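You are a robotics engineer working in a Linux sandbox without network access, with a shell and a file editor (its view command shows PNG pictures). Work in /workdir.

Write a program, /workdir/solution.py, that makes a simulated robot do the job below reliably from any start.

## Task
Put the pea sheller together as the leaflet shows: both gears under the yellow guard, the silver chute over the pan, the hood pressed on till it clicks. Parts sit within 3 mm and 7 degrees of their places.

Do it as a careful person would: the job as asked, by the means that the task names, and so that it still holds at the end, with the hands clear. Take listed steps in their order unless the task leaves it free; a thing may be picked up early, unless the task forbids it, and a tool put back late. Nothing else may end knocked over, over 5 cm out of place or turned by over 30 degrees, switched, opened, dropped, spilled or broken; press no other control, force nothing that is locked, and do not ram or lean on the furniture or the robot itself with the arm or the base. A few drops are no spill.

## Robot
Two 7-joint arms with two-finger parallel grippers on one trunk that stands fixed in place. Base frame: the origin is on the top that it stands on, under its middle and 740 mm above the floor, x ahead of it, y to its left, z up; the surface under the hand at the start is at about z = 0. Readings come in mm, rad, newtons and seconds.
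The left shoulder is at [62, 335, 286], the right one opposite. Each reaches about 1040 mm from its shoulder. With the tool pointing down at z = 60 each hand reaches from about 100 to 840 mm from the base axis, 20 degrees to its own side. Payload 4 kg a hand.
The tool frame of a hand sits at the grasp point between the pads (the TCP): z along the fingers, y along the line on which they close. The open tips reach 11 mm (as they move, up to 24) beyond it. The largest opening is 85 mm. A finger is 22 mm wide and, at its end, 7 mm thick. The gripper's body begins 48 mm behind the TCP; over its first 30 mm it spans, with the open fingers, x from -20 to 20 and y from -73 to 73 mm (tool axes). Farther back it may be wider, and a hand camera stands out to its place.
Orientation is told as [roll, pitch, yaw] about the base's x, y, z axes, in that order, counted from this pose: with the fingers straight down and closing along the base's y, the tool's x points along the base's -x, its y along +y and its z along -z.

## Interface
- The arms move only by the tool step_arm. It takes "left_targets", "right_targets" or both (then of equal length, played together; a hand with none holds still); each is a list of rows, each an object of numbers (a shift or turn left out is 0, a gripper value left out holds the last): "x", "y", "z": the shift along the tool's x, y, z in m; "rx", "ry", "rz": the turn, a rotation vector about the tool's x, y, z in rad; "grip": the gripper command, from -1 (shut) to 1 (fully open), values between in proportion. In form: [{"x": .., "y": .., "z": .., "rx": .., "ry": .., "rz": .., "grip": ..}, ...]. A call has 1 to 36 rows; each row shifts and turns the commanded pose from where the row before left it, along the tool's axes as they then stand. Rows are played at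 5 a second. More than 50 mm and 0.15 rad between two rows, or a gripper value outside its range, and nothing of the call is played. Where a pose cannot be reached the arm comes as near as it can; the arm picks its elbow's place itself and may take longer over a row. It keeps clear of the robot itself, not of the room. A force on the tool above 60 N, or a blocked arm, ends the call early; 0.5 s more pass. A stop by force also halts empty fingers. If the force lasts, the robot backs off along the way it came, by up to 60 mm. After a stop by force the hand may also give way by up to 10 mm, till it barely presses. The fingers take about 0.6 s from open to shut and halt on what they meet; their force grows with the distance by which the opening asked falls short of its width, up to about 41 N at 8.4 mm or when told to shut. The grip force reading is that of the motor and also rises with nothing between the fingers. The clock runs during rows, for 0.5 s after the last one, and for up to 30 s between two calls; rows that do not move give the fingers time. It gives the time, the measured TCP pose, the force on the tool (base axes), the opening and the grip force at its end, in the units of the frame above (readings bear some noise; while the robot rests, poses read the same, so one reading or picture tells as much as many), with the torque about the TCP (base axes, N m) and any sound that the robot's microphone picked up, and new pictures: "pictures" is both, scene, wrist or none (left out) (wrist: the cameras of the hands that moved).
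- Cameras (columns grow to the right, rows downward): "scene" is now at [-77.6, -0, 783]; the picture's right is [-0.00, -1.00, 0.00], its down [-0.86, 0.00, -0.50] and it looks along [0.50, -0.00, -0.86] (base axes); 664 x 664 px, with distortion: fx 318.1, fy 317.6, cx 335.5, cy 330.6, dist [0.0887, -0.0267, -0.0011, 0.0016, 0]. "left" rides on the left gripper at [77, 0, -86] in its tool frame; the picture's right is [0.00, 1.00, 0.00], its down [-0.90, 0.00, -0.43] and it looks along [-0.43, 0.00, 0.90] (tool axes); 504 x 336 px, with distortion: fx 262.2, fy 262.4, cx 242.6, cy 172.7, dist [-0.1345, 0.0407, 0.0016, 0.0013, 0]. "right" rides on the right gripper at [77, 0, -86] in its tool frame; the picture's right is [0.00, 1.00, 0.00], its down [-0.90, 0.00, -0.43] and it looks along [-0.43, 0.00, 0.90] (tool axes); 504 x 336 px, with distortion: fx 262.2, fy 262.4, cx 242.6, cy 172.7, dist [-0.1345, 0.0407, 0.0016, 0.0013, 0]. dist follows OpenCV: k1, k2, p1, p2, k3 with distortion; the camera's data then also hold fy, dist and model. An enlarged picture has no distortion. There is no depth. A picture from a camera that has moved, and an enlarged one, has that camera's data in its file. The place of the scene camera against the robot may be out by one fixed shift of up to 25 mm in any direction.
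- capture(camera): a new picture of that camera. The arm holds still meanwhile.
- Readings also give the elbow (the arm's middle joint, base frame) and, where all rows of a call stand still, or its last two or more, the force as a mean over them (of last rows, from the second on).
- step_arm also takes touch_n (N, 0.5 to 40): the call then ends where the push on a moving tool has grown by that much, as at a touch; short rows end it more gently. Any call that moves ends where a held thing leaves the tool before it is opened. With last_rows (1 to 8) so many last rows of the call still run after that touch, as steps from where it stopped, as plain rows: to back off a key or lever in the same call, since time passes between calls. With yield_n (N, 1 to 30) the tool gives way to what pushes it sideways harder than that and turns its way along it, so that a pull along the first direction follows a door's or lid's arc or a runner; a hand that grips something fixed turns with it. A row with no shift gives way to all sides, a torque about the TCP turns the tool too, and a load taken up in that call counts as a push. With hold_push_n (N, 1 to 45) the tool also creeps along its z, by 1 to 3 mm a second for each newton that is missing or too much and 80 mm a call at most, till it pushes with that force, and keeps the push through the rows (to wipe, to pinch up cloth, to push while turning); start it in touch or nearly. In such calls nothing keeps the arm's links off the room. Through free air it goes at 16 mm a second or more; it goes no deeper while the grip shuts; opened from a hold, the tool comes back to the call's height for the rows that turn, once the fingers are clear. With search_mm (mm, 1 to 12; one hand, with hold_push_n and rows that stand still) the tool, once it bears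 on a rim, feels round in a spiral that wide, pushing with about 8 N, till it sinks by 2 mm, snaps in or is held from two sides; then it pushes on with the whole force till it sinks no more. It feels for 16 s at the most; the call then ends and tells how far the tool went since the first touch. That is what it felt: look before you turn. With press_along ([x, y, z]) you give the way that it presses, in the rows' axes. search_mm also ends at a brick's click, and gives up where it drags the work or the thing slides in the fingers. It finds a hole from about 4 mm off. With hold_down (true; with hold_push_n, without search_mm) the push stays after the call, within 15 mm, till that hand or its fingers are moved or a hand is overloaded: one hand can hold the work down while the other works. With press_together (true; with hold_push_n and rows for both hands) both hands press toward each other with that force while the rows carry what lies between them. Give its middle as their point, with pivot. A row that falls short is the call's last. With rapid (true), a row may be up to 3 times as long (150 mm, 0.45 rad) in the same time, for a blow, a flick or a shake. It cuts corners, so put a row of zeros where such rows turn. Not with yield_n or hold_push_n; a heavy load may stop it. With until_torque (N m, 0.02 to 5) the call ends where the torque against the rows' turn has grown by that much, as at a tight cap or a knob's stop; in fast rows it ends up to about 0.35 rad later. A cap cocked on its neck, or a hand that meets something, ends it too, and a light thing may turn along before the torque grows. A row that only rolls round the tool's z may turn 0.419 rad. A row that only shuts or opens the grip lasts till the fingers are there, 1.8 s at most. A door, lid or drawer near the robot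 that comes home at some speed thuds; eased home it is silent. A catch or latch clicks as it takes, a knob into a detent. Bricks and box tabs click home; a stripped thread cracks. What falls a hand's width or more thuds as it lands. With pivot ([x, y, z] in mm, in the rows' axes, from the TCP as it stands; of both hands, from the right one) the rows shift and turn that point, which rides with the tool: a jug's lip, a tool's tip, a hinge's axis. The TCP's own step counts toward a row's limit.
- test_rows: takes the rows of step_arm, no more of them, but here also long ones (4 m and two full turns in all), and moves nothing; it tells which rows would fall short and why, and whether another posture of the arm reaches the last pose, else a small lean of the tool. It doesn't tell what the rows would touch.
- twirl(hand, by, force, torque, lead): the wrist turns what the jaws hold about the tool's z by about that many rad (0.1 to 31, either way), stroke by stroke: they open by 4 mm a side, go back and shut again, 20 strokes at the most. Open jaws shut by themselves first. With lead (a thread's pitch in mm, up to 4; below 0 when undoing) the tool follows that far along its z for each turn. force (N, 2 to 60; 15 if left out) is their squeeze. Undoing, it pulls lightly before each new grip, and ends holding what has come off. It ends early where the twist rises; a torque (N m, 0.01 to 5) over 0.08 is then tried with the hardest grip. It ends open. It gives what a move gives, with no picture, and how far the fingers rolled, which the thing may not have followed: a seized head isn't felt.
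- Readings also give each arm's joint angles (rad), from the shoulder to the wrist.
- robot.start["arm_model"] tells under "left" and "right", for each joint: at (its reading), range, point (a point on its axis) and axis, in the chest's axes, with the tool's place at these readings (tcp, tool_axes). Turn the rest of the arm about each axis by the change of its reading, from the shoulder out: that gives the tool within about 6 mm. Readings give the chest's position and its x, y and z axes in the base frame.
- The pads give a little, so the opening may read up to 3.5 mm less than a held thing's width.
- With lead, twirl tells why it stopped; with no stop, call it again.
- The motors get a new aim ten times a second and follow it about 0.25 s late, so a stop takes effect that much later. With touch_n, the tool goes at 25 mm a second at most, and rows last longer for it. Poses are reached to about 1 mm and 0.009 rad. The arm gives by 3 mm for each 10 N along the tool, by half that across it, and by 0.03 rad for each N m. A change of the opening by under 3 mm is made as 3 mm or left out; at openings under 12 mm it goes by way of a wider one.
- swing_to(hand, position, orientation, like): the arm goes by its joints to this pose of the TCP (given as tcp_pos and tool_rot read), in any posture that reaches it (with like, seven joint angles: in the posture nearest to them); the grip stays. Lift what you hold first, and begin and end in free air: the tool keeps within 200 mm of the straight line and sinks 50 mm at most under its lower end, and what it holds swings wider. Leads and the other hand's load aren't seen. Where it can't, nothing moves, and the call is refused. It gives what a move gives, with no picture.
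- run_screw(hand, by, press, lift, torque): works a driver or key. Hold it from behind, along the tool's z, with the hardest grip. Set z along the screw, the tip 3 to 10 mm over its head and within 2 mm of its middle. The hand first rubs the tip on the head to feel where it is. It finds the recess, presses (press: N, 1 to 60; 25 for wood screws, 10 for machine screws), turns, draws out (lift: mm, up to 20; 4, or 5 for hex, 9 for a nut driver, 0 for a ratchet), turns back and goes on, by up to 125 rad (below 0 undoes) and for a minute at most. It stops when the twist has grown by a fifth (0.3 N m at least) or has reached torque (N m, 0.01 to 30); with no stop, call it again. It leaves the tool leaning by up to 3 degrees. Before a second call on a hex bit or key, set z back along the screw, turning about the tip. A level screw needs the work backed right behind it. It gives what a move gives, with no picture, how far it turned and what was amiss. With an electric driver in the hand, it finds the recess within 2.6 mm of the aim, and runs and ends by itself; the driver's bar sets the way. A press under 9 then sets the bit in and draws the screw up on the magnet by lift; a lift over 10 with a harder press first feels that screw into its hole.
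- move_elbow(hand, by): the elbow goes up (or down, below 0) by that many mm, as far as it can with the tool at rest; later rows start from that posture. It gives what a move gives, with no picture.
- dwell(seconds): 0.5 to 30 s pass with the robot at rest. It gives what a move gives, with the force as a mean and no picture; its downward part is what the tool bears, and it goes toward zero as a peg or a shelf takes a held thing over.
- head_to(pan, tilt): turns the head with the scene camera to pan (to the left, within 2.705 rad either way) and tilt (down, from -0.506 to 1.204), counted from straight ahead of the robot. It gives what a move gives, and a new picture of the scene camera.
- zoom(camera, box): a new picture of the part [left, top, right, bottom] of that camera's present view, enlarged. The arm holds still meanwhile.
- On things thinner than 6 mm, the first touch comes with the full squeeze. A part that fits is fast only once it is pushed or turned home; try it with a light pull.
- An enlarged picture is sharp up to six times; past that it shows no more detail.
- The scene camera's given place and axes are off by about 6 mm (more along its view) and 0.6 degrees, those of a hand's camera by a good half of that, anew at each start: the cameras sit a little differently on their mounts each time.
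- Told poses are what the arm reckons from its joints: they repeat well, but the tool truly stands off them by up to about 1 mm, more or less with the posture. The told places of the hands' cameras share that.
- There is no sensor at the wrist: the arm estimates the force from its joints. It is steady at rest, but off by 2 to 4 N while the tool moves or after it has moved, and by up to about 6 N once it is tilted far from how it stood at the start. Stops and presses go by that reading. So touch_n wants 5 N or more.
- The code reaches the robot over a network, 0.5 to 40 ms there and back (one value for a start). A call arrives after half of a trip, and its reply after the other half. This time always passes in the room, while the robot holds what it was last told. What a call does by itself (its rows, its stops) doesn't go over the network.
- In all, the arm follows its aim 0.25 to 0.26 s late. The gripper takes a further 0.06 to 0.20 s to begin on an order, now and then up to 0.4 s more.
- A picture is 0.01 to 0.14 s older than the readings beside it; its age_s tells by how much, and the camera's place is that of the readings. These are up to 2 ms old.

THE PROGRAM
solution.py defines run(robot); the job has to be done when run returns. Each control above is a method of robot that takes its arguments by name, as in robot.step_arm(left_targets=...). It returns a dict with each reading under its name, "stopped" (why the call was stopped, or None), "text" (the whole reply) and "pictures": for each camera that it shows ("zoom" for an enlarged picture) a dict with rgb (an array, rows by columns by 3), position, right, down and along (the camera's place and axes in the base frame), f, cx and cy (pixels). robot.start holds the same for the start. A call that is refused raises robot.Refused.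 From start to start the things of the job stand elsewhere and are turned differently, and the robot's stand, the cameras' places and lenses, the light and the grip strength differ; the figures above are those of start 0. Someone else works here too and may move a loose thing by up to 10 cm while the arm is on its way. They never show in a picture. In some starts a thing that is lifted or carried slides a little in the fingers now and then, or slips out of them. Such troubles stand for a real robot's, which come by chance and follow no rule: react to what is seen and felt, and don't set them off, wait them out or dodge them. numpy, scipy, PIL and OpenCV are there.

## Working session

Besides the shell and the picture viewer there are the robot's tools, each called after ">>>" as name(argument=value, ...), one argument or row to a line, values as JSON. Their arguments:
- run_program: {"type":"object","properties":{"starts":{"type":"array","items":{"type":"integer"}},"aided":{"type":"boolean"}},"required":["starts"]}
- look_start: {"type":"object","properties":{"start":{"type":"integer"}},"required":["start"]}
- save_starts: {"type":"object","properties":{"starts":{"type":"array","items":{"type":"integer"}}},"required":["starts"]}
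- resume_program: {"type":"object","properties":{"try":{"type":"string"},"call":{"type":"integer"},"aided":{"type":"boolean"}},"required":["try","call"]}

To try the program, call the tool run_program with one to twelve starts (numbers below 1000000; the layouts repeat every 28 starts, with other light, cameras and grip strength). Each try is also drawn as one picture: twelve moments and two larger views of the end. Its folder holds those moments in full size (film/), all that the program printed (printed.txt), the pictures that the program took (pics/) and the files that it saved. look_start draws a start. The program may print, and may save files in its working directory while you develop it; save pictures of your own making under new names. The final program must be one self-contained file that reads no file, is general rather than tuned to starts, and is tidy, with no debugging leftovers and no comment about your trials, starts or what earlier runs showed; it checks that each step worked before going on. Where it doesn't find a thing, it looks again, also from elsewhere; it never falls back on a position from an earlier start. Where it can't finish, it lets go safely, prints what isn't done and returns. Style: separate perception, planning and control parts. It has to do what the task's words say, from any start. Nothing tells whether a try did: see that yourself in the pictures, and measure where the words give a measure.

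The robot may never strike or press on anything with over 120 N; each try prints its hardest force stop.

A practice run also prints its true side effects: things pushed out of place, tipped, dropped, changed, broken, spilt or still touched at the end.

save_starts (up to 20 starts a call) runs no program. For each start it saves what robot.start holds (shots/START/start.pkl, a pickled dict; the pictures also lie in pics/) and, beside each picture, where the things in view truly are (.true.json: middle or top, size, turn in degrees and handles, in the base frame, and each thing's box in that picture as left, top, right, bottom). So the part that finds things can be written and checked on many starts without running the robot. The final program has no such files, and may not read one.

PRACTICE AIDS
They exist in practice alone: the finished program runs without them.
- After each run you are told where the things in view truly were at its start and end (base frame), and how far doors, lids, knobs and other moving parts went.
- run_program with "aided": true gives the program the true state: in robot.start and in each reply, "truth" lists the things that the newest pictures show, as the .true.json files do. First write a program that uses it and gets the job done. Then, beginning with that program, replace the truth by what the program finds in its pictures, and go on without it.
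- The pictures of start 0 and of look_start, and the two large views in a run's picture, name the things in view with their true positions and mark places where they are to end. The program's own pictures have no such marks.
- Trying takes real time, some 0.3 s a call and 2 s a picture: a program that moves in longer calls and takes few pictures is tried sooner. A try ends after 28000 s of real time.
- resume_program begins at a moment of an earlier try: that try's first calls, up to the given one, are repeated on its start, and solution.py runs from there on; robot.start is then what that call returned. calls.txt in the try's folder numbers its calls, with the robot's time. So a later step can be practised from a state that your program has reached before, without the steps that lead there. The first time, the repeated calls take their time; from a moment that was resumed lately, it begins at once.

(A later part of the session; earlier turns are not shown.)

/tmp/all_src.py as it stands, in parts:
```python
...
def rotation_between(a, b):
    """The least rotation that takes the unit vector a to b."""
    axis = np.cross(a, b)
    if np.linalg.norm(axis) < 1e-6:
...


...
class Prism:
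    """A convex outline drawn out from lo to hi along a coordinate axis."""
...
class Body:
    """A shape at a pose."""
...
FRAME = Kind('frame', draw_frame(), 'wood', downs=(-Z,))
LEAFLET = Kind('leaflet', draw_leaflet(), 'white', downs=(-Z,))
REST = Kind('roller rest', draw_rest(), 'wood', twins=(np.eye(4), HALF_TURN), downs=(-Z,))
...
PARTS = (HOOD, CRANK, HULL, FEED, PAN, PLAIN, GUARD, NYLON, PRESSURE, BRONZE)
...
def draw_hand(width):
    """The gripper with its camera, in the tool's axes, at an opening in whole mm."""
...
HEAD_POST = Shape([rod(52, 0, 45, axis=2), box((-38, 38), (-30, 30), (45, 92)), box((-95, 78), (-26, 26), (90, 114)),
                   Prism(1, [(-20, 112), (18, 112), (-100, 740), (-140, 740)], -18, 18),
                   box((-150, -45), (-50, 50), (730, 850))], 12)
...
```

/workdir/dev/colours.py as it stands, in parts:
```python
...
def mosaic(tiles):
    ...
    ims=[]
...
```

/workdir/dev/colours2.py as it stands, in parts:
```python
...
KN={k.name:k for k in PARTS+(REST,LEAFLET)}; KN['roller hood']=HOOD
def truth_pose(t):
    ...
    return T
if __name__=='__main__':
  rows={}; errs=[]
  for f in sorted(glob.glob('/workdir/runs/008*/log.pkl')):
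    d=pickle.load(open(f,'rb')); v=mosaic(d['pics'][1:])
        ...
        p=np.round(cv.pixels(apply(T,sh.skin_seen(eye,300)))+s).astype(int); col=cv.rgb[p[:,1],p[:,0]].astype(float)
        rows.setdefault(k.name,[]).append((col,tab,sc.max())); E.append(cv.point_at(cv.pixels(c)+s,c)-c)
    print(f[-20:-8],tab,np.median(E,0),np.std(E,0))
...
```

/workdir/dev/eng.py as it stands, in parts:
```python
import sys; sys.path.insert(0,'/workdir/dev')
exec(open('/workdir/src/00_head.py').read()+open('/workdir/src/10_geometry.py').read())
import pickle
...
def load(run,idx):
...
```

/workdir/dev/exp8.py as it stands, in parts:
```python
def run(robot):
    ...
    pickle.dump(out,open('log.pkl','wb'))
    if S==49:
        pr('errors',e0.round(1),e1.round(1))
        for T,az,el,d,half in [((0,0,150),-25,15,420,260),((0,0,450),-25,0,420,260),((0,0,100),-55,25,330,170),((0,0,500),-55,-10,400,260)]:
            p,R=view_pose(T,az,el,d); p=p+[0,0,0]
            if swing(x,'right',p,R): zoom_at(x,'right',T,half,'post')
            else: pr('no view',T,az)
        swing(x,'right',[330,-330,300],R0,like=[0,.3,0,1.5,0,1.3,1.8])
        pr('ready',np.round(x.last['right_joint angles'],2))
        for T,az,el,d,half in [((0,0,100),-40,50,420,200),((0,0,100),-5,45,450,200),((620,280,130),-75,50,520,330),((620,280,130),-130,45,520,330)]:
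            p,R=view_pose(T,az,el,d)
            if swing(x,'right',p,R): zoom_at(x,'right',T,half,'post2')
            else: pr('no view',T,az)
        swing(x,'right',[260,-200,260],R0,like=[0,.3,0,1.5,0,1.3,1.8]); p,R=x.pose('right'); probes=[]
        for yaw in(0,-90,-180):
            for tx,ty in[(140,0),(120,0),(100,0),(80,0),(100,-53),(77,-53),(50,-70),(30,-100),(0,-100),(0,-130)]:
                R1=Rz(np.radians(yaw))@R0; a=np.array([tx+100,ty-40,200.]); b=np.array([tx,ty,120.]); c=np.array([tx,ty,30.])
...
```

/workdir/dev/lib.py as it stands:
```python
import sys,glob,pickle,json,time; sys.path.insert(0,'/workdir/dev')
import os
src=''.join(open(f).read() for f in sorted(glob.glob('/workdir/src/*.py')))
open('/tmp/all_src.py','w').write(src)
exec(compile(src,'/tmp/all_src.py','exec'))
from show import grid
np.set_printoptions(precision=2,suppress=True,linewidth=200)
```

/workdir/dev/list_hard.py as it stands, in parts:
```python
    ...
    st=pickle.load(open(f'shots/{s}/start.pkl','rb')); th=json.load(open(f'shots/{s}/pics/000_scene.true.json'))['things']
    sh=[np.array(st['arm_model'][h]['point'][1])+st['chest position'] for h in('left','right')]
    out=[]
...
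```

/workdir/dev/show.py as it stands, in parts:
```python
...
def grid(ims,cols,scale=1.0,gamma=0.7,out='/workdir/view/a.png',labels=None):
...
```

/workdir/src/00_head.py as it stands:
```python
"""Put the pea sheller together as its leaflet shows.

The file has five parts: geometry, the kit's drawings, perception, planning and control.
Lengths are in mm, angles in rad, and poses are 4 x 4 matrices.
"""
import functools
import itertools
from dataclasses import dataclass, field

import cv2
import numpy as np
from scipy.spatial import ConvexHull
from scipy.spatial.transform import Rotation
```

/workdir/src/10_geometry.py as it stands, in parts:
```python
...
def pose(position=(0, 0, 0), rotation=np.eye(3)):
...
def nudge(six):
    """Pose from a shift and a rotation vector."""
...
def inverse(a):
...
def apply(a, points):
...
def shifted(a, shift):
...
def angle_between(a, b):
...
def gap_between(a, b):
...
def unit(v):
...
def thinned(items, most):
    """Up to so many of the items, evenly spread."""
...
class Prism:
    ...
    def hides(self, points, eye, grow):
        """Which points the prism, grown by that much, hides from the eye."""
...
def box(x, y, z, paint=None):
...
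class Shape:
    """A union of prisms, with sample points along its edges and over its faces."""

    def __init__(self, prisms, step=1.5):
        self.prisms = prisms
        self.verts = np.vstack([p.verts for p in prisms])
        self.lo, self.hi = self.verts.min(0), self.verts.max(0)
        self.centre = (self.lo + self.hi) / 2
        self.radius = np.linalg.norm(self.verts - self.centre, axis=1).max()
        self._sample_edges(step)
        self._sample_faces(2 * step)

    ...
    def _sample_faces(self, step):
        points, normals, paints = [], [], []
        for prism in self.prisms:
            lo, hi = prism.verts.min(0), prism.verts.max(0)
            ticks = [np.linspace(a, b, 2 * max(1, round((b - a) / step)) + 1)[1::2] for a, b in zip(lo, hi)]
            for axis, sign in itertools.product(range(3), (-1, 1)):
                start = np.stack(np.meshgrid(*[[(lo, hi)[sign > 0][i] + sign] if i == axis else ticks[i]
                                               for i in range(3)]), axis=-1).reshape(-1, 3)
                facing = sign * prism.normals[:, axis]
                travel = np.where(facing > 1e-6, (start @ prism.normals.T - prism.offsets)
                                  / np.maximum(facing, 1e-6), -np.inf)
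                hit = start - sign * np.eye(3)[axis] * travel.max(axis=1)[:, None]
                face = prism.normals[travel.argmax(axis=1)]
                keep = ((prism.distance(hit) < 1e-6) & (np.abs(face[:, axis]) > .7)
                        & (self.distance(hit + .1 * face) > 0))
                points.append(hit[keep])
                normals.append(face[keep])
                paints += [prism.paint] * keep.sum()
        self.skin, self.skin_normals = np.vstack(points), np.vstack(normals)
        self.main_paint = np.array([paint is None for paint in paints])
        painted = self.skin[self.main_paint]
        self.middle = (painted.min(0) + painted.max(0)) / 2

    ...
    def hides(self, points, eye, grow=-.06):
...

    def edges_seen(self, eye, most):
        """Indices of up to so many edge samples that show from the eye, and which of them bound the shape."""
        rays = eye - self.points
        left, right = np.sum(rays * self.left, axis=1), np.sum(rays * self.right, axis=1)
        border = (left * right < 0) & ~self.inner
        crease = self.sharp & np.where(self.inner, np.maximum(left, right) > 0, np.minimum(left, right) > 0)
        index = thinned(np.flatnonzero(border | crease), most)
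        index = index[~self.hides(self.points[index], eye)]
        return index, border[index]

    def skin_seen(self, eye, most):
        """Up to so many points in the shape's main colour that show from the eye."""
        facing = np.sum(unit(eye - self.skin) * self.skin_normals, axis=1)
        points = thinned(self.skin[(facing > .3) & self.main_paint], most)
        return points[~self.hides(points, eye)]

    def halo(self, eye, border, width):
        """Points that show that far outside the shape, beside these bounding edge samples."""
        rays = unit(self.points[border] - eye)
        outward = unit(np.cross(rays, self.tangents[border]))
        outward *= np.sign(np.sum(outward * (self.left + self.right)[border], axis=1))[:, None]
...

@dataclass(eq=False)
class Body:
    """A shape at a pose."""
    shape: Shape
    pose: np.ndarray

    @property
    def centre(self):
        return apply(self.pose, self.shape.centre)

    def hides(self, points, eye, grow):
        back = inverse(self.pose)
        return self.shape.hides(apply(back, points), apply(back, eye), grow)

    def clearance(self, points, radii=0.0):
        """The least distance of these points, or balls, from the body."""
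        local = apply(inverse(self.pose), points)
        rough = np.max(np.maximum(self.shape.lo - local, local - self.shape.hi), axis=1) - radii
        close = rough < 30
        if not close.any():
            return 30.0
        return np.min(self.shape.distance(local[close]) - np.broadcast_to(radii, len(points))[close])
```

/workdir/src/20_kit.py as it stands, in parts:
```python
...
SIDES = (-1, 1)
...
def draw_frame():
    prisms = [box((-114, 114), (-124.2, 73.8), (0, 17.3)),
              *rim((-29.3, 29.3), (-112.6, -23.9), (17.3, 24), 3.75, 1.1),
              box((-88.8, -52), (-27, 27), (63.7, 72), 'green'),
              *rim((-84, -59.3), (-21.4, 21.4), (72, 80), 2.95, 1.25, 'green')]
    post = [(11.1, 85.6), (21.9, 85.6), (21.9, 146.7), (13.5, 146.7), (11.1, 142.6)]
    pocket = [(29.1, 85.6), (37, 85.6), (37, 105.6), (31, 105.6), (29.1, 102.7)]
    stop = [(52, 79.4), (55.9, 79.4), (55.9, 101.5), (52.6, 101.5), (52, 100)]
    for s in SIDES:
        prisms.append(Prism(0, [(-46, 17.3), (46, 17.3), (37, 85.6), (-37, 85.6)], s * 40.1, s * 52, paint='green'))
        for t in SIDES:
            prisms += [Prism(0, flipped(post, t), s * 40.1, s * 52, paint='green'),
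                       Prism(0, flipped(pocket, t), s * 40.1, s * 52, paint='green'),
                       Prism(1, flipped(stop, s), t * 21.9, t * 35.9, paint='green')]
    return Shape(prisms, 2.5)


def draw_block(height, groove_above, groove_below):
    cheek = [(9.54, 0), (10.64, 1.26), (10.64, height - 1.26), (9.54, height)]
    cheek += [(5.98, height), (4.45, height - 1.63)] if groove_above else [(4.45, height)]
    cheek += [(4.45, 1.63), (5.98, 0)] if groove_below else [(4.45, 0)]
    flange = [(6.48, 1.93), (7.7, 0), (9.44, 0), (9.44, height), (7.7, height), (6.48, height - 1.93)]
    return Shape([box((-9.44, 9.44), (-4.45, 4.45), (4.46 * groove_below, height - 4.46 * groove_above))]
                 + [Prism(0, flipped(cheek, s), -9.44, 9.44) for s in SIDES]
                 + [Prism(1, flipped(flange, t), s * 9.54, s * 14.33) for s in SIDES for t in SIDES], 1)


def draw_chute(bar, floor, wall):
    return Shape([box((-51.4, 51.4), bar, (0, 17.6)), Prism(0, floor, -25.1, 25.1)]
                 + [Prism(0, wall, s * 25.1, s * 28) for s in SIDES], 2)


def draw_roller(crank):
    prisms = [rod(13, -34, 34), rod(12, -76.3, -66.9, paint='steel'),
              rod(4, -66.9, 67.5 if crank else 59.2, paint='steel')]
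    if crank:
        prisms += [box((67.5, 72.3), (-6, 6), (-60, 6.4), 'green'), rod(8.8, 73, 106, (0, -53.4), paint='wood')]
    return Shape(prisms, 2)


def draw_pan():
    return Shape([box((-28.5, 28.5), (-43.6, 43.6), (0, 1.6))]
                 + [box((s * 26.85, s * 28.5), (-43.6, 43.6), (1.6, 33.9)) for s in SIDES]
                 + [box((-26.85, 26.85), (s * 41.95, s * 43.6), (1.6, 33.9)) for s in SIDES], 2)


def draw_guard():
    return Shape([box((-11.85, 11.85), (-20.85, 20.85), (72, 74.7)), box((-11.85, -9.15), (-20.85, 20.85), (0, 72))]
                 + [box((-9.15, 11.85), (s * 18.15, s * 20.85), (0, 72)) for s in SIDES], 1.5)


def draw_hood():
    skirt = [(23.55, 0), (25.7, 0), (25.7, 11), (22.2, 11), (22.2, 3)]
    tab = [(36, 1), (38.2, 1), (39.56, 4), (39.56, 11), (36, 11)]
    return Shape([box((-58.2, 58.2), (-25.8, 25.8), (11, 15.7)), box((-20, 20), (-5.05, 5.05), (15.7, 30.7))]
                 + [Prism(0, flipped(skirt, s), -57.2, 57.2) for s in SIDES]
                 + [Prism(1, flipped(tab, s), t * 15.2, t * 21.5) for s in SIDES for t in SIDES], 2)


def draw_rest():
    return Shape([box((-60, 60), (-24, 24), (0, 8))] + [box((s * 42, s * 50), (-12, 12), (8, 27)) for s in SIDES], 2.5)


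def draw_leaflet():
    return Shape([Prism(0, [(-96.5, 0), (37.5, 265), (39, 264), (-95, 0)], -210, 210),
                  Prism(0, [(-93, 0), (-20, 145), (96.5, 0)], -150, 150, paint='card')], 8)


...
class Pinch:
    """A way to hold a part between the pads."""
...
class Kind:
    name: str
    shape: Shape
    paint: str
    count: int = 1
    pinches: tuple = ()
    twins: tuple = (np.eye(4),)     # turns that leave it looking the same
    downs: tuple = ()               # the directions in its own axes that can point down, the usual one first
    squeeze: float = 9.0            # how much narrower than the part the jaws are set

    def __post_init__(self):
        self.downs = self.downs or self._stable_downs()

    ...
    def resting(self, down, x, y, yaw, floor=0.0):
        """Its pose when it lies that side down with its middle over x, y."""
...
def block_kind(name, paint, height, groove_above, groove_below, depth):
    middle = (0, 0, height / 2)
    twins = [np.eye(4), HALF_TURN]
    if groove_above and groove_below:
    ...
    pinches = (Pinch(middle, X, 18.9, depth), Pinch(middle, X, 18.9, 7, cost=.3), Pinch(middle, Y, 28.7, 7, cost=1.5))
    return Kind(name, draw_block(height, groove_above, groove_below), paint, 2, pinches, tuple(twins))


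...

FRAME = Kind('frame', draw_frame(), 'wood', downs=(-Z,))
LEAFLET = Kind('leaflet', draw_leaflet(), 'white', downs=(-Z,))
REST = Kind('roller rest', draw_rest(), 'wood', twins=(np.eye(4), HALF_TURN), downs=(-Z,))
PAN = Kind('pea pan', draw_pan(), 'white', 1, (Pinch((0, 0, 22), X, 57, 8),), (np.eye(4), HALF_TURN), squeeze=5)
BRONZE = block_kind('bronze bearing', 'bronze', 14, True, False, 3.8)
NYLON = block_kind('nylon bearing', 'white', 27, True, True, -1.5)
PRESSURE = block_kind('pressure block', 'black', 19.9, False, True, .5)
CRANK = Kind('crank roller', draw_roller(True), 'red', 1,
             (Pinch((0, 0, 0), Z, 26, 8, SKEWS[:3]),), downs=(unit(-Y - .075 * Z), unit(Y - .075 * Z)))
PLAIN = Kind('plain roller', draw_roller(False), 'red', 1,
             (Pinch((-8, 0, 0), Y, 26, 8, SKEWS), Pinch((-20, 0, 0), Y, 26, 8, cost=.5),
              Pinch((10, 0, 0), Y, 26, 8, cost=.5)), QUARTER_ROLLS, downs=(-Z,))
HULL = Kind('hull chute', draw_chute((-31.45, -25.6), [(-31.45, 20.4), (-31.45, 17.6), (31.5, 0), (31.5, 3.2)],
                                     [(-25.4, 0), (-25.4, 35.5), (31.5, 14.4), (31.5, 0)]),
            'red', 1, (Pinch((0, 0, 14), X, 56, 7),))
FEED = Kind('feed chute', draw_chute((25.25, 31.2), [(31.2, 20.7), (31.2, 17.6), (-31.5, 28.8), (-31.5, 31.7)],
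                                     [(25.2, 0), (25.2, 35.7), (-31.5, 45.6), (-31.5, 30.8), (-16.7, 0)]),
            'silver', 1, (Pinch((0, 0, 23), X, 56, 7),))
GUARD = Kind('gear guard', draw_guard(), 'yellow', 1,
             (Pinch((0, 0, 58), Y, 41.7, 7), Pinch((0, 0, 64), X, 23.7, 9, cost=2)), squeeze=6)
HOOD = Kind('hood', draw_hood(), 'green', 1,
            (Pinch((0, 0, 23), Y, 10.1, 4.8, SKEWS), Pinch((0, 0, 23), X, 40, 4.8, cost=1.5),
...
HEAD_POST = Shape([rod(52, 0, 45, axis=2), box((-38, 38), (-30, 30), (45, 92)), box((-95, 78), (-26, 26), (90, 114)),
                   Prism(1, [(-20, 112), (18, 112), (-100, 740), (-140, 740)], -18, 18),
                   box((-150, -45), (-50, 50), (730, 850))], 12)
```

```bash
cd /workdir && python - <<'E'
s=open('src/10_geometry.py').read()
s=s.replace('''    def __init__(self, prisms, step=1.5):
        self.prisms = prisms
''','''    def __init__(self, prisms, step, paint=None):
        self.prisms, self.paint = prisms, paint
''')
s=s.replace("paints += [prism.paint] * keep.sum()","paints += [prism.paint or self.paint] * keep.sum()")
s=s.replace('''        self.main_paint = np.array([paint is None for paint in paints])
        painted = self.skin[self.main_paint]
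''','''        self.paints = {name: np.array([paint == name for paint in paints]) for name in dict.fromkeys(paints)}
        painted = self.skin[self.paints[self.paint]]
''')
a=s.index('    def edges_seen(self'); b=s.index('@dataclass(eq=False)\nclass Body')
s=s[:a]+'''    def edges_seen(self, eye, most):
        """Up to so many points on edges that show from the eye, and the edges' directions."""
        rays = eye - self.points
        left, right = np.sum(rays * self.left, axis=1), np.sum(rays * self.right, axis=1)
        border = (left * right < 0) & ~self.inner
        crease = self.sharp & np.where(self.inner, np.maximum(left, right) > 0, np.minimum(left, right) > 0)
        index = thinned(np.flatnonzero(border | crease), most)
        index = index[~self.hides(self.points[index], eye)]
        return self.points[index], self.tangents[index]

    def skin_seen(self, eye, most):
        """Up to so many points of each colour that show from the eye, and their colours."""
        facing = np.sum(unit(eye - self.skin) * self.skin_normals, axis=1) > .3
        groups = [thinned(self.skin[facing & painted], most) for painted in self.paints.values()]
        points, paints = np.vstack(groups), np.repeat(list(self.paints), [len(group) for group in groups])
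        shown = ~self.hides(points, eye)
        return points[shown], paints[shown]


'''+s[b:]
open('src/10_geometry.py','w').write(s)
s=open('src/20_kit.py').read()
s=s.replace("return Shape(prisms, 2.5)","return Shape(prisms, 2.5, 'wood')")
s=s.replace("def draw_block(height, groove_above, groove_below):","def draw_block(paint, height, groove_above, groove_below):").replace("for s in SIDES for t in SIDES], 1)","for s in SIDES for t in SIDES], 1, paint)")
s=s.replace("def draw_chute(bar, floor, wall):","def draw_chute(paint, bar, floor, wall):").replace("s * 25.1, s * 28) for s in SIDES], 2)","s * 25.1, s * 28) for s in SIDES], 2, paint)")
s=s.replace("    return Shape(prisms, 2)","    return Shape(prisms, 2, 'red')").replace("(1.6, 33.9)) for s in SIDES], 2)","(1.6, 33.9)) for s in SIDES], 2, 'white')")
s=s.replace("(0, 72)) for s in SIDES], 1.5)","(0, 72)) for s in SIDES], 1.5, 'yellow')").replace("for s in SIDES for t in SIDES], 2)","for s in SIDES for t in SIDES], 2, 'green')")
s=s.replace("    return Shape([box((-60, 60), (-24, 24), (0, 8))] + [box((s * 42, s * 50), (-12, 12), (8, 27)) for s in SIDES], 2.5)","    return Shape([box((-60, 60), (-24, 24), (0, 8))]\n                 + [box((s * 42, s * 50), (-12, 12), (8, 27)) for s in SIDES], 2.5, 'wood')")
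s=s.replace("-150, 150, paint='card')], 8)","-150, 150)], 8, 'white')").replace("paint='steel'","paint='silver'")
s=s.replace("    paint: str\n","").replace("Kind(name, draw_block(height, groove_above, groove_below), paint, 2,","Kind(name, draw_block(paint, height, groove_above, groove_below), 2,")
for p in ("draw_frame(), 'wood'","draw_leaflet(), 'white'","draw_rest(), 'wood'","draw_pan(), 'white'","draw_roller(True), 'red'","draw_roller(False), 'red'","draw_guard(), 'yellow'","draw_hood(), 'green'"): s=s.replace(p,p.split(', ')[0])
a=s.index("HULL = Kind"); b=s.index("GUARD = Kind")
s=s[:a]+'''HULL = Kind('hull chute',
            draw_chute('red', (-31.45, -25.6), [(-31.45, 20.4), (-31.45, 17.6), (31.5, 0), (31.5, 3.2)],
                       [(-25.4, 0), (-25.4, 35.5), (31.5, 14.4), (31.5, 0)]),
            1, (Pinch((0, 0, 14), X, 56, 7),))
FEED = Kind('feed chute',
            draw_chute('silver', (25.25, 31.2), [(31.2, 20.7), (31.2, 17.6), (-31.5, 28.8), (-31.5, 31.7)],
                       [(25.2, 0), (25.2, 35.7), (-31.5, 45.6), (-31.5, 30.8), (-16.7, 0)]),
            1, (Pinch((0, 0, 23), X, 56, 7),))
'''+s[b:]
s=s.replace("'bronze bearing', 'bronze'","'bronze bearing', 'yellow'")
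open('src/20_kit.py','w').write(s)
E
cat > src/30_perception.py <<'E'


# =============================================================================================
# Perception: finding the drawings in pictures
# =============================================================================================

SURE = .5       # the score from which a sighting counts


def ramp(value, zero, one):
    return np.clip((value - zero) / (one - zero), 0, 1)


def hues_of(rgb):
    """Logarithms of red against green, of blue against green and of the brightness."""
    red, green, blue = np.moveaxis(rgb.astype(np.float32) + 4, -1, 0)
    return np.log(np.array([red / green, blue / green, (red + green + blue) / 3]))


def grey(red, blue):
    return ramp(np.abs(red), .3, .18) * ramp(np.abs(blue + .04), .34, .22)


PAINTS = {
    'red': lambda red, blue, light: ramp(red, .2, .45) * ramp(red + blue, -.05, .2),
    'green': lambda red, blue, light: ramp(red, -.03, -.15) * ramp(blue, .02, -.08),
    'yellow': lambda red, blue, light: ramp(blue, -.12, -.3) * ramp(red, -.08, .03) * ramp(red, .8, .6),
    'wood': lambda red, blue, light: ramp(blue, -.1, -.22) * ramp(red, -.02, .08) * ramp(red, .7, .5),
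    'white': lambda red, blue, light: grey(red, blue) * ramp(light, -1.1, -.6),
    'silver': lambda red, blue, light: grey(red, blue),
    'black': lambda red, blue, light: grey(red, blue) * ramp(light, -.1, -.45),
}


class View:
    """A picture without distortion, the camera that took it, and the known bodies in it."""

    def __init__(self, rgb, f, middle, camera, hiders=(), light=None):
        self.rgb, self.f, self.middle, self.camera = rgb, f, np.array(middle, float), camera
        self.hiders = list(hiders)
        self.light = np.median(hues_of(rgb[::8, ::8])[2]) if light is None else light
        self._paints = {}

    @property
    def eye(self):
        return self.camera[:3, 3]

    def pixels(self, points):
        local = apply(inverse(self.camera), points)
        return local[..., :2] / np.maximum(local[..., 2:], 1) * self.f + self.middle

    def point_at(self, pixel, on, normal=Z):
        """Where a pixel's ray meets the plane through the point 'on'."""
        ray = self.camera[:3, :3] @ np.r_[(pixel - self.middle) / self.f, 1]
        return self.eye + ray * ((on - self.eye) @ normal) / (ray @ normal)

    def grain(self, point):
        """Millimetres per pixel at a point."""
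        return apply(inverse(self.camera), point)[2] / self.f

    def crop(self, point, radius, grain):
        """The view round a point, resampled to that many millimetres per pixel."""
        scale, half = self.grain(point) / grain, int(radius / grain)
        shift = half - self.pixels(point) * scale
        source = cv2.GaussianBlur(self.rgb, (0, 0), .45 / scale) if scale < .7 else self.rgb
        rgb = cv2.warpAffine(source, np.c_[np.eye(2) * scale, shift], (2 * half + 1,) * 2,
                             borderMode=cv2.BORDER_REPLICATE)
        return View(rgb, self.f * scale, self.middle * scale + shift, self.camera, self.hiders, self.light)

    def shows(self, points):
        """Which points lie in the picture with nothing before them."""
        pixels = self.pixels(points)
        shown = np.all((pixels > 2) & (pixels < np.array(self.rgb.shape[1::-1]) - 3), axis=1)
        return shown & in_sight(points, self.eye, self.hiders)

    @functools.cached_property
    def tones(self):
        return cv2.GaussianBlur((255 * (self.rgb / 255) ** .7).astype(np.float32), (0, 0), .8)

    @functools.cached_property
    def hues(self):
        return hues_of(cv2.GaussianBlur(self.rgb, (0, 0), 1))

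    def paint(self, name):
        """How well each pixel goes with a colour."""
        if name not in self._paints:
            self._paints[name] = PAINTS[name](self.hues[0], self.hues[1], self.hues[2] - self.light)
        return self._paints[name]

    def odd(self, size):
        """How much each pixel stands out from what lies that many pixels round it."""
        small = cv2.resize(self.rgb, None, fx=1 / 8, fy=1 / 8, interpolation=cv2.INTER_AREA)
        usual = cv2.resize(cv2.medianBlur(small, 2 * min(int(size / 8), 60) + 1), self.rgb.shape[1::-1])
        red, blue, light = self.hues - hues_of(usual)
        return ramp(np.sqrt(red ** 2 + blue ** 2 + np.where(light > 0, light / 2.5, light / 6) ** 2), .05, .13)

    @functools.cached_property
    def strokes(self):
        """For eight directions, how surely an edge that faces that way runs through or near each pixel."""
        right, down = (cv2.Sobel(self.tones, cv2.CV_32F, *order) / 8 for order in ((1, 0), (0, 1)))
        maps = []
        for angle in np.arange(8) * np.pi / 8:
            c, s = np.float32(np.cos(angle)), np.float32(np.sin(angle))
            across, along = np.linalg.norm(c * right + s * down, axis=2), np.linalg.norm(c * down - s * right, axis=2)
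            line = np.zeros((3, 3), np.uint8)
            line[1 + round(s), 1 + round(c)] = line[1 - round(s), 1 - round(c)] = 1
            ridge = ramp(across - along, 1, 6) * (across >= cv2.dilate(across, line))
            maps.append(np.maximum.reduce([weight * cv2.dilate(ridge, np.ones((size, size), np.uint8))
                                           for size, weight in ((1, 1), (3, .75), (5, .25))]))
        return np.array(maps)


def in_sight(points, eye, bodies):
    """Which points none of the bodies hides from the eye."""
    shown = np.ones(len(points), bool)
    rays = points - eye
    for body in bodies:
        nearest = np.clip(rays @ (body.centre - eye) / np.sum(rays * rays, axis=1), 0, 1)
        test = shown & (np.linalg.norm(eye + rays * nearest[:, None] - body.centre, axis=1) < body.shape.radius)
        if test.any():
            shown[test] = ~body.hides(points[test], eye, body.blur)
    return shown


def outline(view, shape, at, most):
    """The edge points of a shape that a view shows, their pixels, the directions across the edges there,
    and what share they are of all that face the camera."""
    points, tangents = shape.edges_seen(apply(inverse(at), view.eye), most)
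    shown = view.shows(apply(at, points))
    pixels = view.pixels(apply(at, points[shown]))
    along = unit(view.pixels(apply(at, points[shown] + .5 * tangents[shown])) - pixels)
    return points[shown], pixels, along[:, ::-1] * (-1, 1), shown.sum() / max(len(shown), 1)


def painted(view, shape, at, most):
    """For each colour of a shape, the pixels at which a view should show it."""
    points, paints = shape.skin_seen(apply(inverse(at), view.eye), most)
    points = apply(at, points)
    shown = view.shows(points)
    pixels = np.round(view.pixels(points)).astype(int)
    groups = {name: pixels[shown & (paints == name)] for name in shape.paints}
    return {name: group for name, group in groups.items() if len(group) > 3}


def nearest_edges(view, pixels, across, reach):
    """How far across each pixel the best edge within reach lies, and how clear it is."""
    steps = np.arange(-reach - 2, reach + 3)
    lines = pixels[:, None] + across[:, None] * steps[:, None]
    profile = 0
    for side in range(-2, 3):
        at = (lines + side * across[:, None, ::-1] * (1, -1)).astype(np.float32)
        profile += cv2.remap(view.tones, at[..., 0], at[..., 1], cv2.INTER_LINEAR, borderMode=cv2.BORDER_REPLICATE) / 5
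    slope = np.linalg.norm(profile[:, 2:] - profile[:, :-2], axis=2) / 2
    middle = slope[:, 1:-1]
    peaks = (middle >= slope[:, :-2]) & (middle > slope[:, 2:]) & (middle > 2)
    merit = peaks * np.sqrt(middle) * np.exp(-.5 * (steps[2:-2] / (.6 * reach)) ** 2)
    rows, best = np.arange(len(pixels)), merit.argmax(axis=1)
    before, peak, after = (slope[rows, best + k] for k in range(3))
    offsets = steps[2:-2][best] + .5 * (before - after) / np.minimum(before - 2 * peak + after, -1e-6)
    found = merit[rows, best] > 0
    return np.where(found, offsets, 0), found * np.minimum(peak / 8, 1)


def adjust(shape, views, placing, spread, reaches):
    """The unknowns x that best lay the shape, at the pose placing(x, view), onto the edges in all views.
    The unknowns are expected near zero, within their spread."""
    spread = np.array(spread, float)
    x = np.zeros(len(spread))
    for reach in reaches:
        matches, weights, scales = [], [], []
        for view in views:
            at = placing(x, view)
            points, pixels, across, _ = outline(view, shape, at, 900)
            if len(points):
                span = max(2, int(reach / view.grain(apply(at, shape.middle))))
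                offsets, clearness = nearest_edges(view, pixels, across, span)
                matches.append((view, points, pixels + across * offsets[:, None], across))
                weights.append(clearness)
                scales.append(np.full(len(points), .4 * span))
        if not matches:
            break

        def misses(trial):
            return np.concatenate([np.sum((view.pixels(apply(placing(trial, view), points)) - targets) * across, axis=1)
                                   for view, points, targets, across in matches])
        miss, weights, scales = misses(x), np.concatenate(weights), np.concatenate(scales)
        slopes = np.array([(misses(x + probe / 1000) - miss) * 1000 for probe in np.diag(spread)]).T
        step = np.zeros(len(x))
        for _ in range(6):
            trusted = slopes.T * weights / (1 + ((miss + slopes @ step) / scales) ** 2) ** 2 / 2
            step = np.linalg.solve(trusted @ slopes + np.eye(len(x)), -trusted @ miss - x / spread)
        x = x + step * spread
    return x


@dataclass(eq=False)
class Sighting:
    pose: np.ndarray
    score: float = 0.0
    shown: float = 0.0


def judge(view, shape, at):
    """How well a shape at a pose accounts for what the view shows there."""
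    _, pixels, across, shown = outline(view, shape, at, 600)
    colours = [view.paint(name)[spots[:, 1], spots[:, 0]].mean() for name, spots in painted(view, shape, at, 80).items()]
    if len(pixels) < 12 or not colours:
        return Sighting(at)
    slack = np.hypot(.7, .35 / view.grain(apply(at, shape.middle)))
    offsets, clearness = nearest_edges(view, pixels, across, int(2 * slack + 1))
    edges = np.mean(ramp(clearness, .1, .6) * np.exp(-.5 * (offsets / slack) ** 2))
    return Sighting(at, edges * ramp(min(colours), 0, .65) * ramp(shown, .05, .3), shown)


def refine(view, shape, guess, spread, reach, axes=np.eye(3)):
    """Fit a shape that is near a guess; spread bounds the shifts and turns of its middle in the given axes."""
    pivot = pose(apply(guess, shape.middle), axes)
    rest = inverse(pivot) @ guess
    x = adjust(shape, [view], lambda x, _: pivot @ nudge(x) @ rest, spread, reach * np.array([1, .7, .5, .35, .25]))
    return judge(view, shape, pivot @ nudge(x) @ rest)


def coarse_grain(shape):
    return max(.75, shape.radius / 40)


def turn_steps(shape, span):
    """Angles up to span either way, close enough together for a search."""
    count = int(np.ceil(span * shape.radius / (2.8 * coarse_grain(shape))))
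    return np.arange(-count, count + 1) * span / max(count, 1)


def locate(view, shape, guesses, reach, spread, axes=np.eye(3)):
    """The best sighting of a shape within reach of any of the guesses, which share about one middle.
    They are slid over the picture in the plane of the first two axes; the best few are then fitted."""
    middle, grain = apply(guesses[0], shape.middle), coarse_grain(shape)
    size = np.linalg.norm(shape.verts - shape.middle, axis=1).max()
    patch, span = view.crop(middle, 1.3 * size + reach + 6 * grain, grain), int(reach / grain)

    def slide(maps, pixels, *first):
        windows = sliding_window_view(maps, (2 * span + 1,) * 2, axis=(-2, -1))
        column, row = np.clip(np.round(pixels).astype(int) - span, 0, len(patch.rgb) - 2 * span - 1).T
        return windows[(*first, row, column)].sum(axis=0) / (len(pixels) + 4)
    ranked = []
    for guess in guesses:
        _, pixels, across, _ = outline(patch, shape, guess, 260)
        colours = [slide(patch.paint(name), spots) for name, spots in painted(patch, shape, guess, 40).items()]
        if len(pixels) > 10 and colours:
            facing = np.round(np.arctan2(across[:, 1], across[:, 0]) * 8 / np.pi).astype(int) % 8
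            merit = slide(patch.strokes, pixels, facing) * (.3 + np.mean(colours, axis=0))
            shift = np.array(np.unravel_index(merit.argmax(), merit.shape)[::-1]) - span
            start = apply(guess, shape.middle)
            moved = patch.point_at(patch.pixels(start) + shift, start, axes[:, 2]) - start
            ranked.append((merit.max(), shifted(guess, moved)))
    ranked.sort(key=lambda entry: -entry[0])
    best, tried = Sighting(guesses[0]), []
    for merit, guess in ranked:
        if len(tried) == 4 or merit < max(.3, .82 * ranked[0][0]):
            break
        if all(angle_between(guess, other) > .2 or gap_between(guess, other) > 3 * grain for other in tried):
            tried.append(guess)
            best = max(best, refine(view, shape, guess, spread, 2.8 * grain, axes), key=lambda seen: seen.score)
    return best


def lying_spread(kind):
    """How far a part on a level surface may be off its resting pose; rollers may lean on something."""
    return (10, 10, 4, .06, .06, .2) if kind in (PLAIN, CRANK) else (10, 10, .3, .004, .004, .2)


def locate_lying(view, kind, point, reach, downs, floor):
    """Look for a kind of thing near a point, lying any way round with one of these sides down."""
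    guesses = []
    for down in downs:
        alike = sum(down @ twin[:3, :3] @ down > .99 for twin in kind.twins)
        middle = view.point_at(view.pixels(point), apply(kind.resting(down, 0, 0, 0, floor), kind.shape.middle))
        guesses += [kind.resting(down, *middle[:2], yaw, floor) for yaw in turn_steps(kind.shape, np.pi / alike)[1:]]
    return locate(view, kind.shape, guesses, reach, lying_spread(kind))


def blobs(view, kind, allowed, most):
    """Points, at about its height, where the view shows an unexplained patch of a kind's colour and size."""
    shape = kind.shape
    height = apply(kind.resting(kind.downs[0], 0, 0, 0), shape.middle) * Z
    grain = view.grain(view.point_at(np.array(view.rgb.shape[1::-1]) / 2, height))
    size = np.sqrt(shape.paints[shape.paint].sum() * 2 * shape.step ** 2 / 3) / grain
    likely = cv2.resize(view.paint(shape.paint) * view.odd(4 * size + 30), None, fx=1 / 4, fy=1 / 4,
                        interpolation=cv2.INTER_AREA)
    rows, columns = np.nonzero(likely > .1)
    points = view.points_at(np.c_[columns, rows] * 4 + 1.5, height * 0)
    likely[rows, columns] *= allowed(points)
    likely = cv2.GaussianBlur(likely, (0, 0), size / 12)
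    peaks = (likely >= cv2.dilate(likely, np.ones((int(size / 6) | 3,) * 2, np.uint8))) & (likely > .2)
    rows, columns = np.nonzero(peaks)
    order = np.argsort(-likely[rows, columns])[:most]
    return view.points_at(np.c_[columns, rows][order] * 4 + 1.5, height)
E
python - <<'E'
s=open('/workdir/src/30_perception.py').read()
s=s.replace('''    def point_at(self, pixel, on, normal=Z):
        """Where a pixel's ray meets the plane through the point 'on'."""
        ray = self.camera[:3, :3] @ np.r_[(pixel - self.middle) / self.f, 1]
        return self.eye + ray * ((on - self.eye) @ normal) / (ray @ normal)
''','''    def points_at(self, pixels, on, normal=Z):
        """Where the pixels' rays meet the plane through the point 'on'."""
        rays = np.insert((pixels - self.middle) / self.f, 2, 1, axis=-1) @ self.camera[:3, :3].T
        return self.eye + rays * np.abs(((on - self.eye) @ normal) / (rays @ normal))[..., None]
''').replace('.point_at(','.points_at(')
open('/workdir/src/30_perception.py','w').write(s)
s=open('/workdir/src/10_geometry.py').read()
s=s.replace("self.prisms, self.paint = prisms, paint","self.prisms, self.step, self.paint = prisms, step, paint")
s=s.replace('''    """A shape at a pose."""
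    shape: Shape
    pose: np.ndarray
''','''    """A shape at a pose; blur is how far its true outline may stand out."""
    shape: Shape
    pose: np.ndarray
    blur: float = .4
''')
open('/workdir/src/10_geometry.py','w').write(s)
s=open('/workdir/src/00_head.py').read().replace('import numpy as np\n','import numpy as np\nfrom numpy.lib.stride_tricks import sliding_window_view\n')
open('/workdir/src/00_head.py','w').write(s)
E
```

```text
(no output)
```

```bash
cd /workdir && python - <<'E'
s=open('src/30_perception.py').read()
a=s.index('def blobs(')
s=s[:a]+'''def blobs(view, kind, floor, allowed, most):
    """Points over a floor where the view shows an unexplained patch of a kind's colour and size."""
    shape = kind.shape
    height = apply(kind.resting(kind.downs[0], 0, 0, 0, floor), shape.middle)
    grain = view.grain(view.points_at(np.array(view.rgb.shape[1::-1]) / 2, height))
    size = min(shape.step * np.sqrt(shape.paints[shape.paint].sum()), shape.radius * 1.2) / grain
    likely = cv2.resize(view.paint(shape.paint) * view.odd(2.5 * size + 30), None, fx=1 / 4, fy=1 / 4,
                        interpolation=cv2.INTER_AREA)
    rows, columns = np.nonzero(likely > .02)
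    points = view.points_at(np.c_[columns, rows] * 4 + 1.5, Z * (floor + 1))
    likely[rows, columns] *= allowed(points) & in_sight(points, view.eye, view.hiders)
    likely = cv2.GaussianBlur(likely, (0, 0), size / 11)
    peaks = (likely >= cv2.dilate(likely, np.ones((int(size / 4) | 3,) * 2, np.uint8))) & (likely > .15)
    rows, columns = np.nonzero(peaks)
    order = np.argsort(-likely[rows, columns])[:most]
    return view.points_at(np.c_[columns, rows][order] * 4 + 1.5, height)


def discover(view, kind, count, allowed, downs, floor=0.0):
    """The poses of up to so many things of a kind that the view shows and that aren't known yet."""
    sightings, found = [], []
    for point in blobs(view, kind, floor, allowed, count + 4):
        sightings.append(locate_lying(view, kind, point, 7 + .35 * kind.shape.radius, downs, floor))
    for seen in sorted(sightings, key=lambda seen: -seen.score):
        if len(found) < count and judge(view, kind.shape, seen.pose).score > SURE:
            found.append(seen.pose)
            view.hiders.append(Body(kind.shape, seen.pose, 3))
    return found


def stitched(tiles):
    """One view from enlarged pictures that a camera took from one place."""
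    f = max(tile.f for tile in tiles)
    corners = [(np.array([(0, 0), tile.rgb.shape[1::-1]]) - tile.middle) * f / tile.f for tile in tiles]
    lo, hi = np.min(corners, axis=(0, 1)), np.max(corners, axis=(0, 1))
    rgb = np.zeros((*(hi - lo).astype(int)[::-1], 3), np.uint8)
    for tile in tiles:
        scale = f / tile.f
        cv2.warpAffine(tile.rgb, np.c_[np.eye(2) * scale, -lo - scale * tile.middle], rgb.shape[1::-1], rgb,
                       cv2.INTER_CUBIC, cv2.BORDER_TRANSPARENT)
    return View(rgb, f, -lo, tiles[0].camera, tiles[0].hiders)
'''
open('src/30_perception.py','w').write(s)
E
cat > src/40_planning.py <<'E'


# =============================================================================================
# Planning: the arms' geometry, grasps and routes
# =============================================================================================

HANDS = ('left', 'right')
TOOL_DOWN = np.diag([-1., 1., -1.])
LIMB_RADIUS = 48.0


@functools.cache
def draw_limb(length):
    angles = np.arange(8) * np.pi / 4
    return Shape([Prism(2, np.c_[np.cos(angles), np.sin(angles)] * (LIMB_RADIUS + 3), -40, length + 40)], 40)


class Chain:
    """The joints of one arm, from the robot's own model of it."""

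    def __init__(self, model, chest):
        self.zero, self.limits = np.array(model['at']), np.array(model['range'])
        self.points, self.axes = apply(chest, model['point']), unit(np.array(model['axis']) @ chest[:3, :3].T)
        self.tool = chest @ pose(model['tcp'], Rotation.from_matrix(np.transpose(model['tool_axes'])).as_matrix())
        self.cross = np.array([np.cross(np.eye(3), axis) for axis in self.axes])
        self.shoulder = np.r_[self.points[0, :2], self.points[1, 2]]
        self.wrist = apply(inverse(self.tool), self.points[5])
        self.span = np.linalg.norm(np.diff(self.points[[1, 3, 5]], axis=0), axis=1).sum()

    def forward(self, joints):
        """The tool's pose, and a point and the direction of each joint's axis."""
        angles = (joints - self.zero)[:, None, None]
        links = np.tile(np.eye(4), (7, 1, 1))
        links[:, :3, :3] += np.sin(angles) * self.cross + (1 - np.cos(angles)) * self.cross @ self.cross
        links[:, :3, 3] = self.points - np.einsum('nij,nj->ni', links[:, :3, :3], self.points)
        for k in range(1, 7):
            links[k] = links[k - 1] @ links[k]
        points = np.einsum('nij,nj->ni', links[:, :3, :3], self.points) + links[:, :3, 3]
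        return links[6] @ self.tool, points, np.einsum('nij,nj->ni', links[:, :3, :3], self.axes)

    def follow(self, joints, goal):
        """The joints after a short move to a pose, made with the least motion as the robot makes it;
        None if the pose is out of reach that way."""
        for _ in range(25):
            tool, points, axes = self.forward(joints)
            error = np.r_[(goal[:3, 3] - tool[:3, 3]) / 1000, cv2.Rodrigues(goal[:3, :3] @ tool[:3, :3].T)[0][:, 0]]
            if np.abs(error).max() < 5e-4:
                free = np.all((joints > self.limits[:, 0] + .05) & (joints < self.limits[:, 1] - .05))
                return joints if free else None
            jacobian = np.vstack([np.cross(axes, tool[:3, 3] - points).T / 1000, axes.T])
            step = jacobian.T @ np.linalg.solve(jacobian @ jacobian.T + 2e-5 * np.eye(6), error)
            joints = joints + step * min(1, .12 / np.abs(step).max())
        return None

    def skeleton(self, joints):
        """Foot, shoulder, elbow, wrist and the back of the hand."""
        tool, points, _ = self.forward(joints)
        return np.array([self.shoulder * (1, 1, 0), self.shoulder, points[3], points[5], apply(tool, -180 * Z)])

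    def bodies(self, joints, width, blur):
        """The whole arm with its hand."""
        bones = self.skeleton(joints)
        limbs = [Body(draw_limb(round(np.linalg.norm(b - a), -1)), pose(a, rotation_between(Z, unit(b - a))), blur)
                 for a, b in zip(bones, bones[1:])]
        return limbs + [Body(draw_hand(round(width)), self.forward(joints)[0], blur)]
E
cd dev && cat > t_survey.py <<'E'
from lib import *
from colours import mosaic
from colours2 import truth_pose,KN
import lib
def draw(v,items,s=1):
    im=cv2.resize((255*(v.rgb/255.)**.75).astype(np.uint8),None,fx=s,fy=s,interpolation=cv2.INTER_CUBIC)
    for sh,T,lab in items:
        p,_=sh.edges_seen(apply(inverse(T),v.eye),600); uv=(v.pixels(apply(T,p))+.5)*s-.5
        for u in uv:
            if np.abs(u).max()<9000: cv2.circle(im,(int(u[0]*16),int(u[1]*16)),10,(255,0,255),-1,cv2.LINE_AA,4)
        if lab and len(uv): cv2.putText(im,lab,tuple(np.clip(uv.max(0),0,5000).astype(int).tolist()),0,.5,(255,255,0),1)
    return im
if __name__=='__main__':
  files=sorted(glob.glob('/workdir/runs/008*/log.pkl')); sel=eval(sys.argv[1]); ims=[]
  for f in [files[i] for i in sel]:
    t0=time.time(); d=pickle.load(open(f,'rb')); v=mosaic(d['pics'][1:]); st=d['start']; chest=pose(st['chest position'],np.array(st['chest axes']).T)
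    ch={h:Chain(st['arm_model'][h],chest) for h in HANDS}
    v.hiders=[Body(HEAD_POST,np.eye(4),5)]+[b for h in HANDS for b in ch[h].bodies(np.array(d['parked'][h+'_joint angles']),85,10)]
    allowed=lambda p:(np.min([np.linalg.norm(p[:,:2]-c.shoulder[:2],axis=1) for c in ch.values()],0)<1060)&(p[:,0]>-80)
    log=[]; o=lib.locate_lying
    def spy(*a):
        r=o(*a); log.append(r); return r
    lib.locate_lying=spy; out=[]; items=[]
    for k in (FRAME,LEAFLET,REST)+PARTS:
        log.clear(); fs=discover(v,k,k.count,allowed,k.downs[:2] if k is CRANK else k.downs[:1]); tr=[truth_pose(t) for t in d['truth'] if KN[t['name']] is k]
        s=sorted([r.score for r in log])[::-1]; e=[]
        for T in fs:
            items.append((k.shape,T,''))
            if tr:
                B=min(tr,key=lambda B:gap_between(B,T)); a=min(angle_between(B@w,T) for w in k.twins)
                if gap_between(B,T)>38 or a>.15: e.append(f'WRONG {gap_between(B,T):.0f} {a:.2f}')
        out.append(f"{k.name[:5]} {' '.join('%.0f'%(100*x) for x in s[:k.count])}|{100*s[k.count] if len(s)>k.count else 0:.0f}"+(' MISS' if len(fs)<k.count else '')+''.join(e))
    lib.locate_lying=o
    print(f[-10:-8],'%.0fs'%(time.time()-t0),', '.join(out)); ims.append(draw(v,items))
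  grid(ims[:2],2,.7,gamma=1)
E
python t_survey.py "range(0,12)"
```

```text
29 3s frame |0 MISS, leafl |0 MISS, rolle |0 MISS, hood |0 MISS, crank |0 MISS, hull  |0 MISS, feed  |0 MISS, pea p |0 MISS, plain |0 MISS, gear  |0 MISS, nylon |0 MISS, press |0 MISS, bronz |0 MISS
32 3s frame |0 MISS, leafl |0 MISS, rolle |0 MISS, hood |0 MISS, crank |0 MISS, hull  |0 MISS, feed  |0 MISS, pea p |0 MISS, plain |0 MISS, gear  |0 MISS, nylon |0 MISS, press |0 MISS, bronz |0 MISS
35 4s frame |0 MISS, leafl |0 MISS, rolle |0 MISS, hood |0 MISS, crank |0 MISS, hull  |0 MISS, feed  |0 MISS, pea p |0 MISS, plain |0 MISS, gear  |0 MISS, nylon |0 MISS, press |0 MISS, bronz |0 MISS
37 3s frame |0 MISS, leafl |0 MISS, rolle |0 MISS, hood |0 MISS, crank |0 MISS, hull  |0 MISS, feed  |0 MISS, pea p |0 MISS, plain |0 MISS, gear  |0 MISS, nylon |0 MISS, press |0 MISS, bronz |0 MISS
40 3s frame |0 MISS, leafl |0 MISS, rolle |0 MISS, hood |0 MISS, crank |0 MISS, hull  |0 MISS, feed  |0 MISS, pea p |0 MISS, plain |0 MISS, gear  |0 MISS, nylon |0 MISS, press |0 MISS, bronz |0 MISS
44 3s frame |0 MISS, leafl |0 MISS, rolle |0 MISS, hood |0 MISS, crank |0 MISS, hull  |0 MISS, feed  |0 MISS, pea p |0 MISS, plain |0 MISS, gear  |0 MISS, nylon |0 MISS, press |0 MISS, bronz |0 MISS
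48 3s frame |0 MISS, leafl |0 MISS, rolle |0 MISS, hood |0 MISS, crank |0 MISS, hull  |0 MISS, feed  |0 MISS, pea p |0 MISS, plain |0 MISS, gear  |0 MISS, nylon |0 MISS, press |0 MISS, bronz |0 MISS
49 3s frame |0 MISS, leafl |0 MISS, rolle |0 MISS, hood |0 MISS, crank |0 MISS, hull  |0 MISS, feed  |0 MISS, pea p |0 MISS, plain |0 MISS, gear  |0 MISS, nylon |0 MISS, press |0 MISS, bronz |0 MISS
51 3s frame |0 MISS, leafl |0 MISS, rolle |0 MISS, hood |0 MISS, crank |0 MISS, hull  |0 MISS, feed  |0 MISS, pea p |0 MISS, plain |0 MISS, gear  |0 MISS, nylon |0 MISS, press |0 MISS, bronz |0 MISS
52 3s frame |0 MISS, leafl |0 MISS, rolle |0 MISS, hood |0 MISS, crank |0 MISS, hull  |0 MISS, feed  |0 MISS, pea p |0 MISS, plain |0 MISS, gear  |0 MISS, nylon |0 MISS, press |0 MISS, bronz |0 MISS
58 3s frame |0 MISS, leafl |0 MISS, rolle |0 MISS, hood |0 MISS, crank |0 MISS, hull  |0 MISS, feed  |0 MISS, pea p |0 MISS, plain |0 MISS, gear  |0 MISS, nylon |0 MISS, press |0 MISS, bronz |0 MISS
66 3s frame |0 MISS, leafl |0 MISS, rolle |0 MISS, hood |0 MISS, crank |0 MISS, hull  |0 MISS, feed  |0 MISS, pea p |0 MISS, plain |0 MISS, gear  |0 MISS, nylon |0 MISS, press |0 MISS, bronz |0 MISS
```

```bash
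cd /workdir && python - <<'E'
s=open('src/20_kit.py').read()
s=s.replace('''Prism(1, [(-20, 112), (18, 112), (-100, 740), (-140, 740)], -18, 18),
                   box((-150, -45), (-50, 50), (730, 850))], 12)''','''Prism(1, [(-20, 112), (18, 112), (-108, 690), (-142, 690)], -18, 18)], 12)''')
open('src/20_kit.py','w').write(s)
E
cd dev; (python t_survey.py "range(0,6)" > /tmp/a.txt 2>&1 &  python t_survey.py "range(6,12)" > /tmp/b.txt 2>&1; wait); cat /tmp/a.txt /tmp/b.txt
```

```text
29 35s frame 69|0, leafl 25|24 MISS, rolle 74|31, hood 75|0, crank 66|54, hull  74|49, feed  42|40 MISS, pea p 37|34 MISS, plain 74|73, gear  87|84, nylon 41 40|31 MISS, press 37 34|0 MISS, bronz 80 78|47
32 32s frame 75|0, leafl 59|15, rolle 77|31, hood 58|0, crank 63|0, hull  72|0, feed  69|42, pea p 61|35, plain 74|0, gear  95|36, nylon 72 0|0 MISS, press 70 44|0 MISS, bronz 75 68|0
35 39s frame 74|0, leafl 50|34 MISS, rolle 74|34, hood 68|0, crank 58|4, hull  80|14, feed  40|35 MISS, pea p 50|37 MISS, plain 76|17, gear  97|36, nylon 56 38|36 MISSWRONG 610 0.61, press 70 26|25 MISS, bronz 77 39|39 MISS
37 32s frame 53|0, leafl 51|27, rolle 66|35, hood 63|0WRONG 41 0.02, crank 72|35, hull  81|0, feed  41|31 MISS, pea p 54|32WRONG 39 0.00, plain 79|0, gear  86|0, nylon 0 0|0 MISS, press 73 56|37WRONG 767 1.35, bronz 73 71|27
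40 27s frame 73|0, leafl 55|27, rolle 67|31, hood 67|0, crank 64|0, hull  76|24, feed  52|37, pea p 29|27 MISS, plain 74|0, gear  97|0, nylon 0 0|0 MISS, press 73 0|0 MISS, bronz 74 74|0
44 23s frame 75|2, leafl 43|39 MISS, rolle 79|38, hood 60|0, crank 73|1, hull  84|19, feed  59|46, pea p 42|40 MISS, plain 78|0, gear  83|45WRONG 7 3.14, nylon 47 41|41 MISS, press 70 0|0 MISS, bronz 77 77|54
48 35s frame 75|0, leafl 37|21 MISS, rolle 72|32, hood 72|0, crank 0|0 MISS, hull  78|0, feed  40|38 MISS, pea p 42|35 MISS, plain 84|13, gear  96|32, nylon 38 38|35 MISS, press 70 42|35 MISS, bronz 87 78|42
49 33s frame 67|2, leafl 46|32 MISS, rolle 69|44, hood 70|0, crank 58|2, hull  72|18, feed  41|36 MISS, pea p 42|41 MISS, plain 68|0, gear  90|43, nylon 44 37|35 MISS, press 72 0|0 MISS, bronz 71 64|55
51 33s frame 66|0, leafl 46|36 MISS, rolle 65|38, hood 58|0, crank 70|23, hull  77|0, feed  40|36 MISS, pea p 43|36 MISS, plain 72|0, gear  91|39, nylon 50 42|37 MISSWRONG 221 0.85, press 75 0|0 MISS, bronz 80 74|54
52 24s frame 58|0, leafl 55|28, rolle 41|0 MISS, hood 0|0 MISS, crank 0|0 MISS, hull  64|0, feed  45|34 MISS, pea p 42|41 MISS, plain |0 MISS, gear  86|43WRONG 3 3.13, nylon 54 50|32WRONG 535 1.48WRONG 794 1.49, press 70 23|0 MISS, bronz 77 65|56
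58 35s frame 75|0, leafl 47|20 MISS, rolle 71|38, hood 67|0, crank 69|0, hull  83|0, feed  44|43 MISS, pea p 42|41 MISS, plain 69|0, gear  85|37, nylon 48 43|42 MISS, press 73 46|37 MISS, bronz 81 77|53
66 21s frame 67|0, leafl 58|29, rolle 66|0, hood 63|0, crank 69|0, hull  82|0, feed  23|8 MISS, pea p 63|0, plain 68|0, gear  92|0, nylon 7 0|0 MISS, press 0 0|0 MISS, bronz 73 72|0
```

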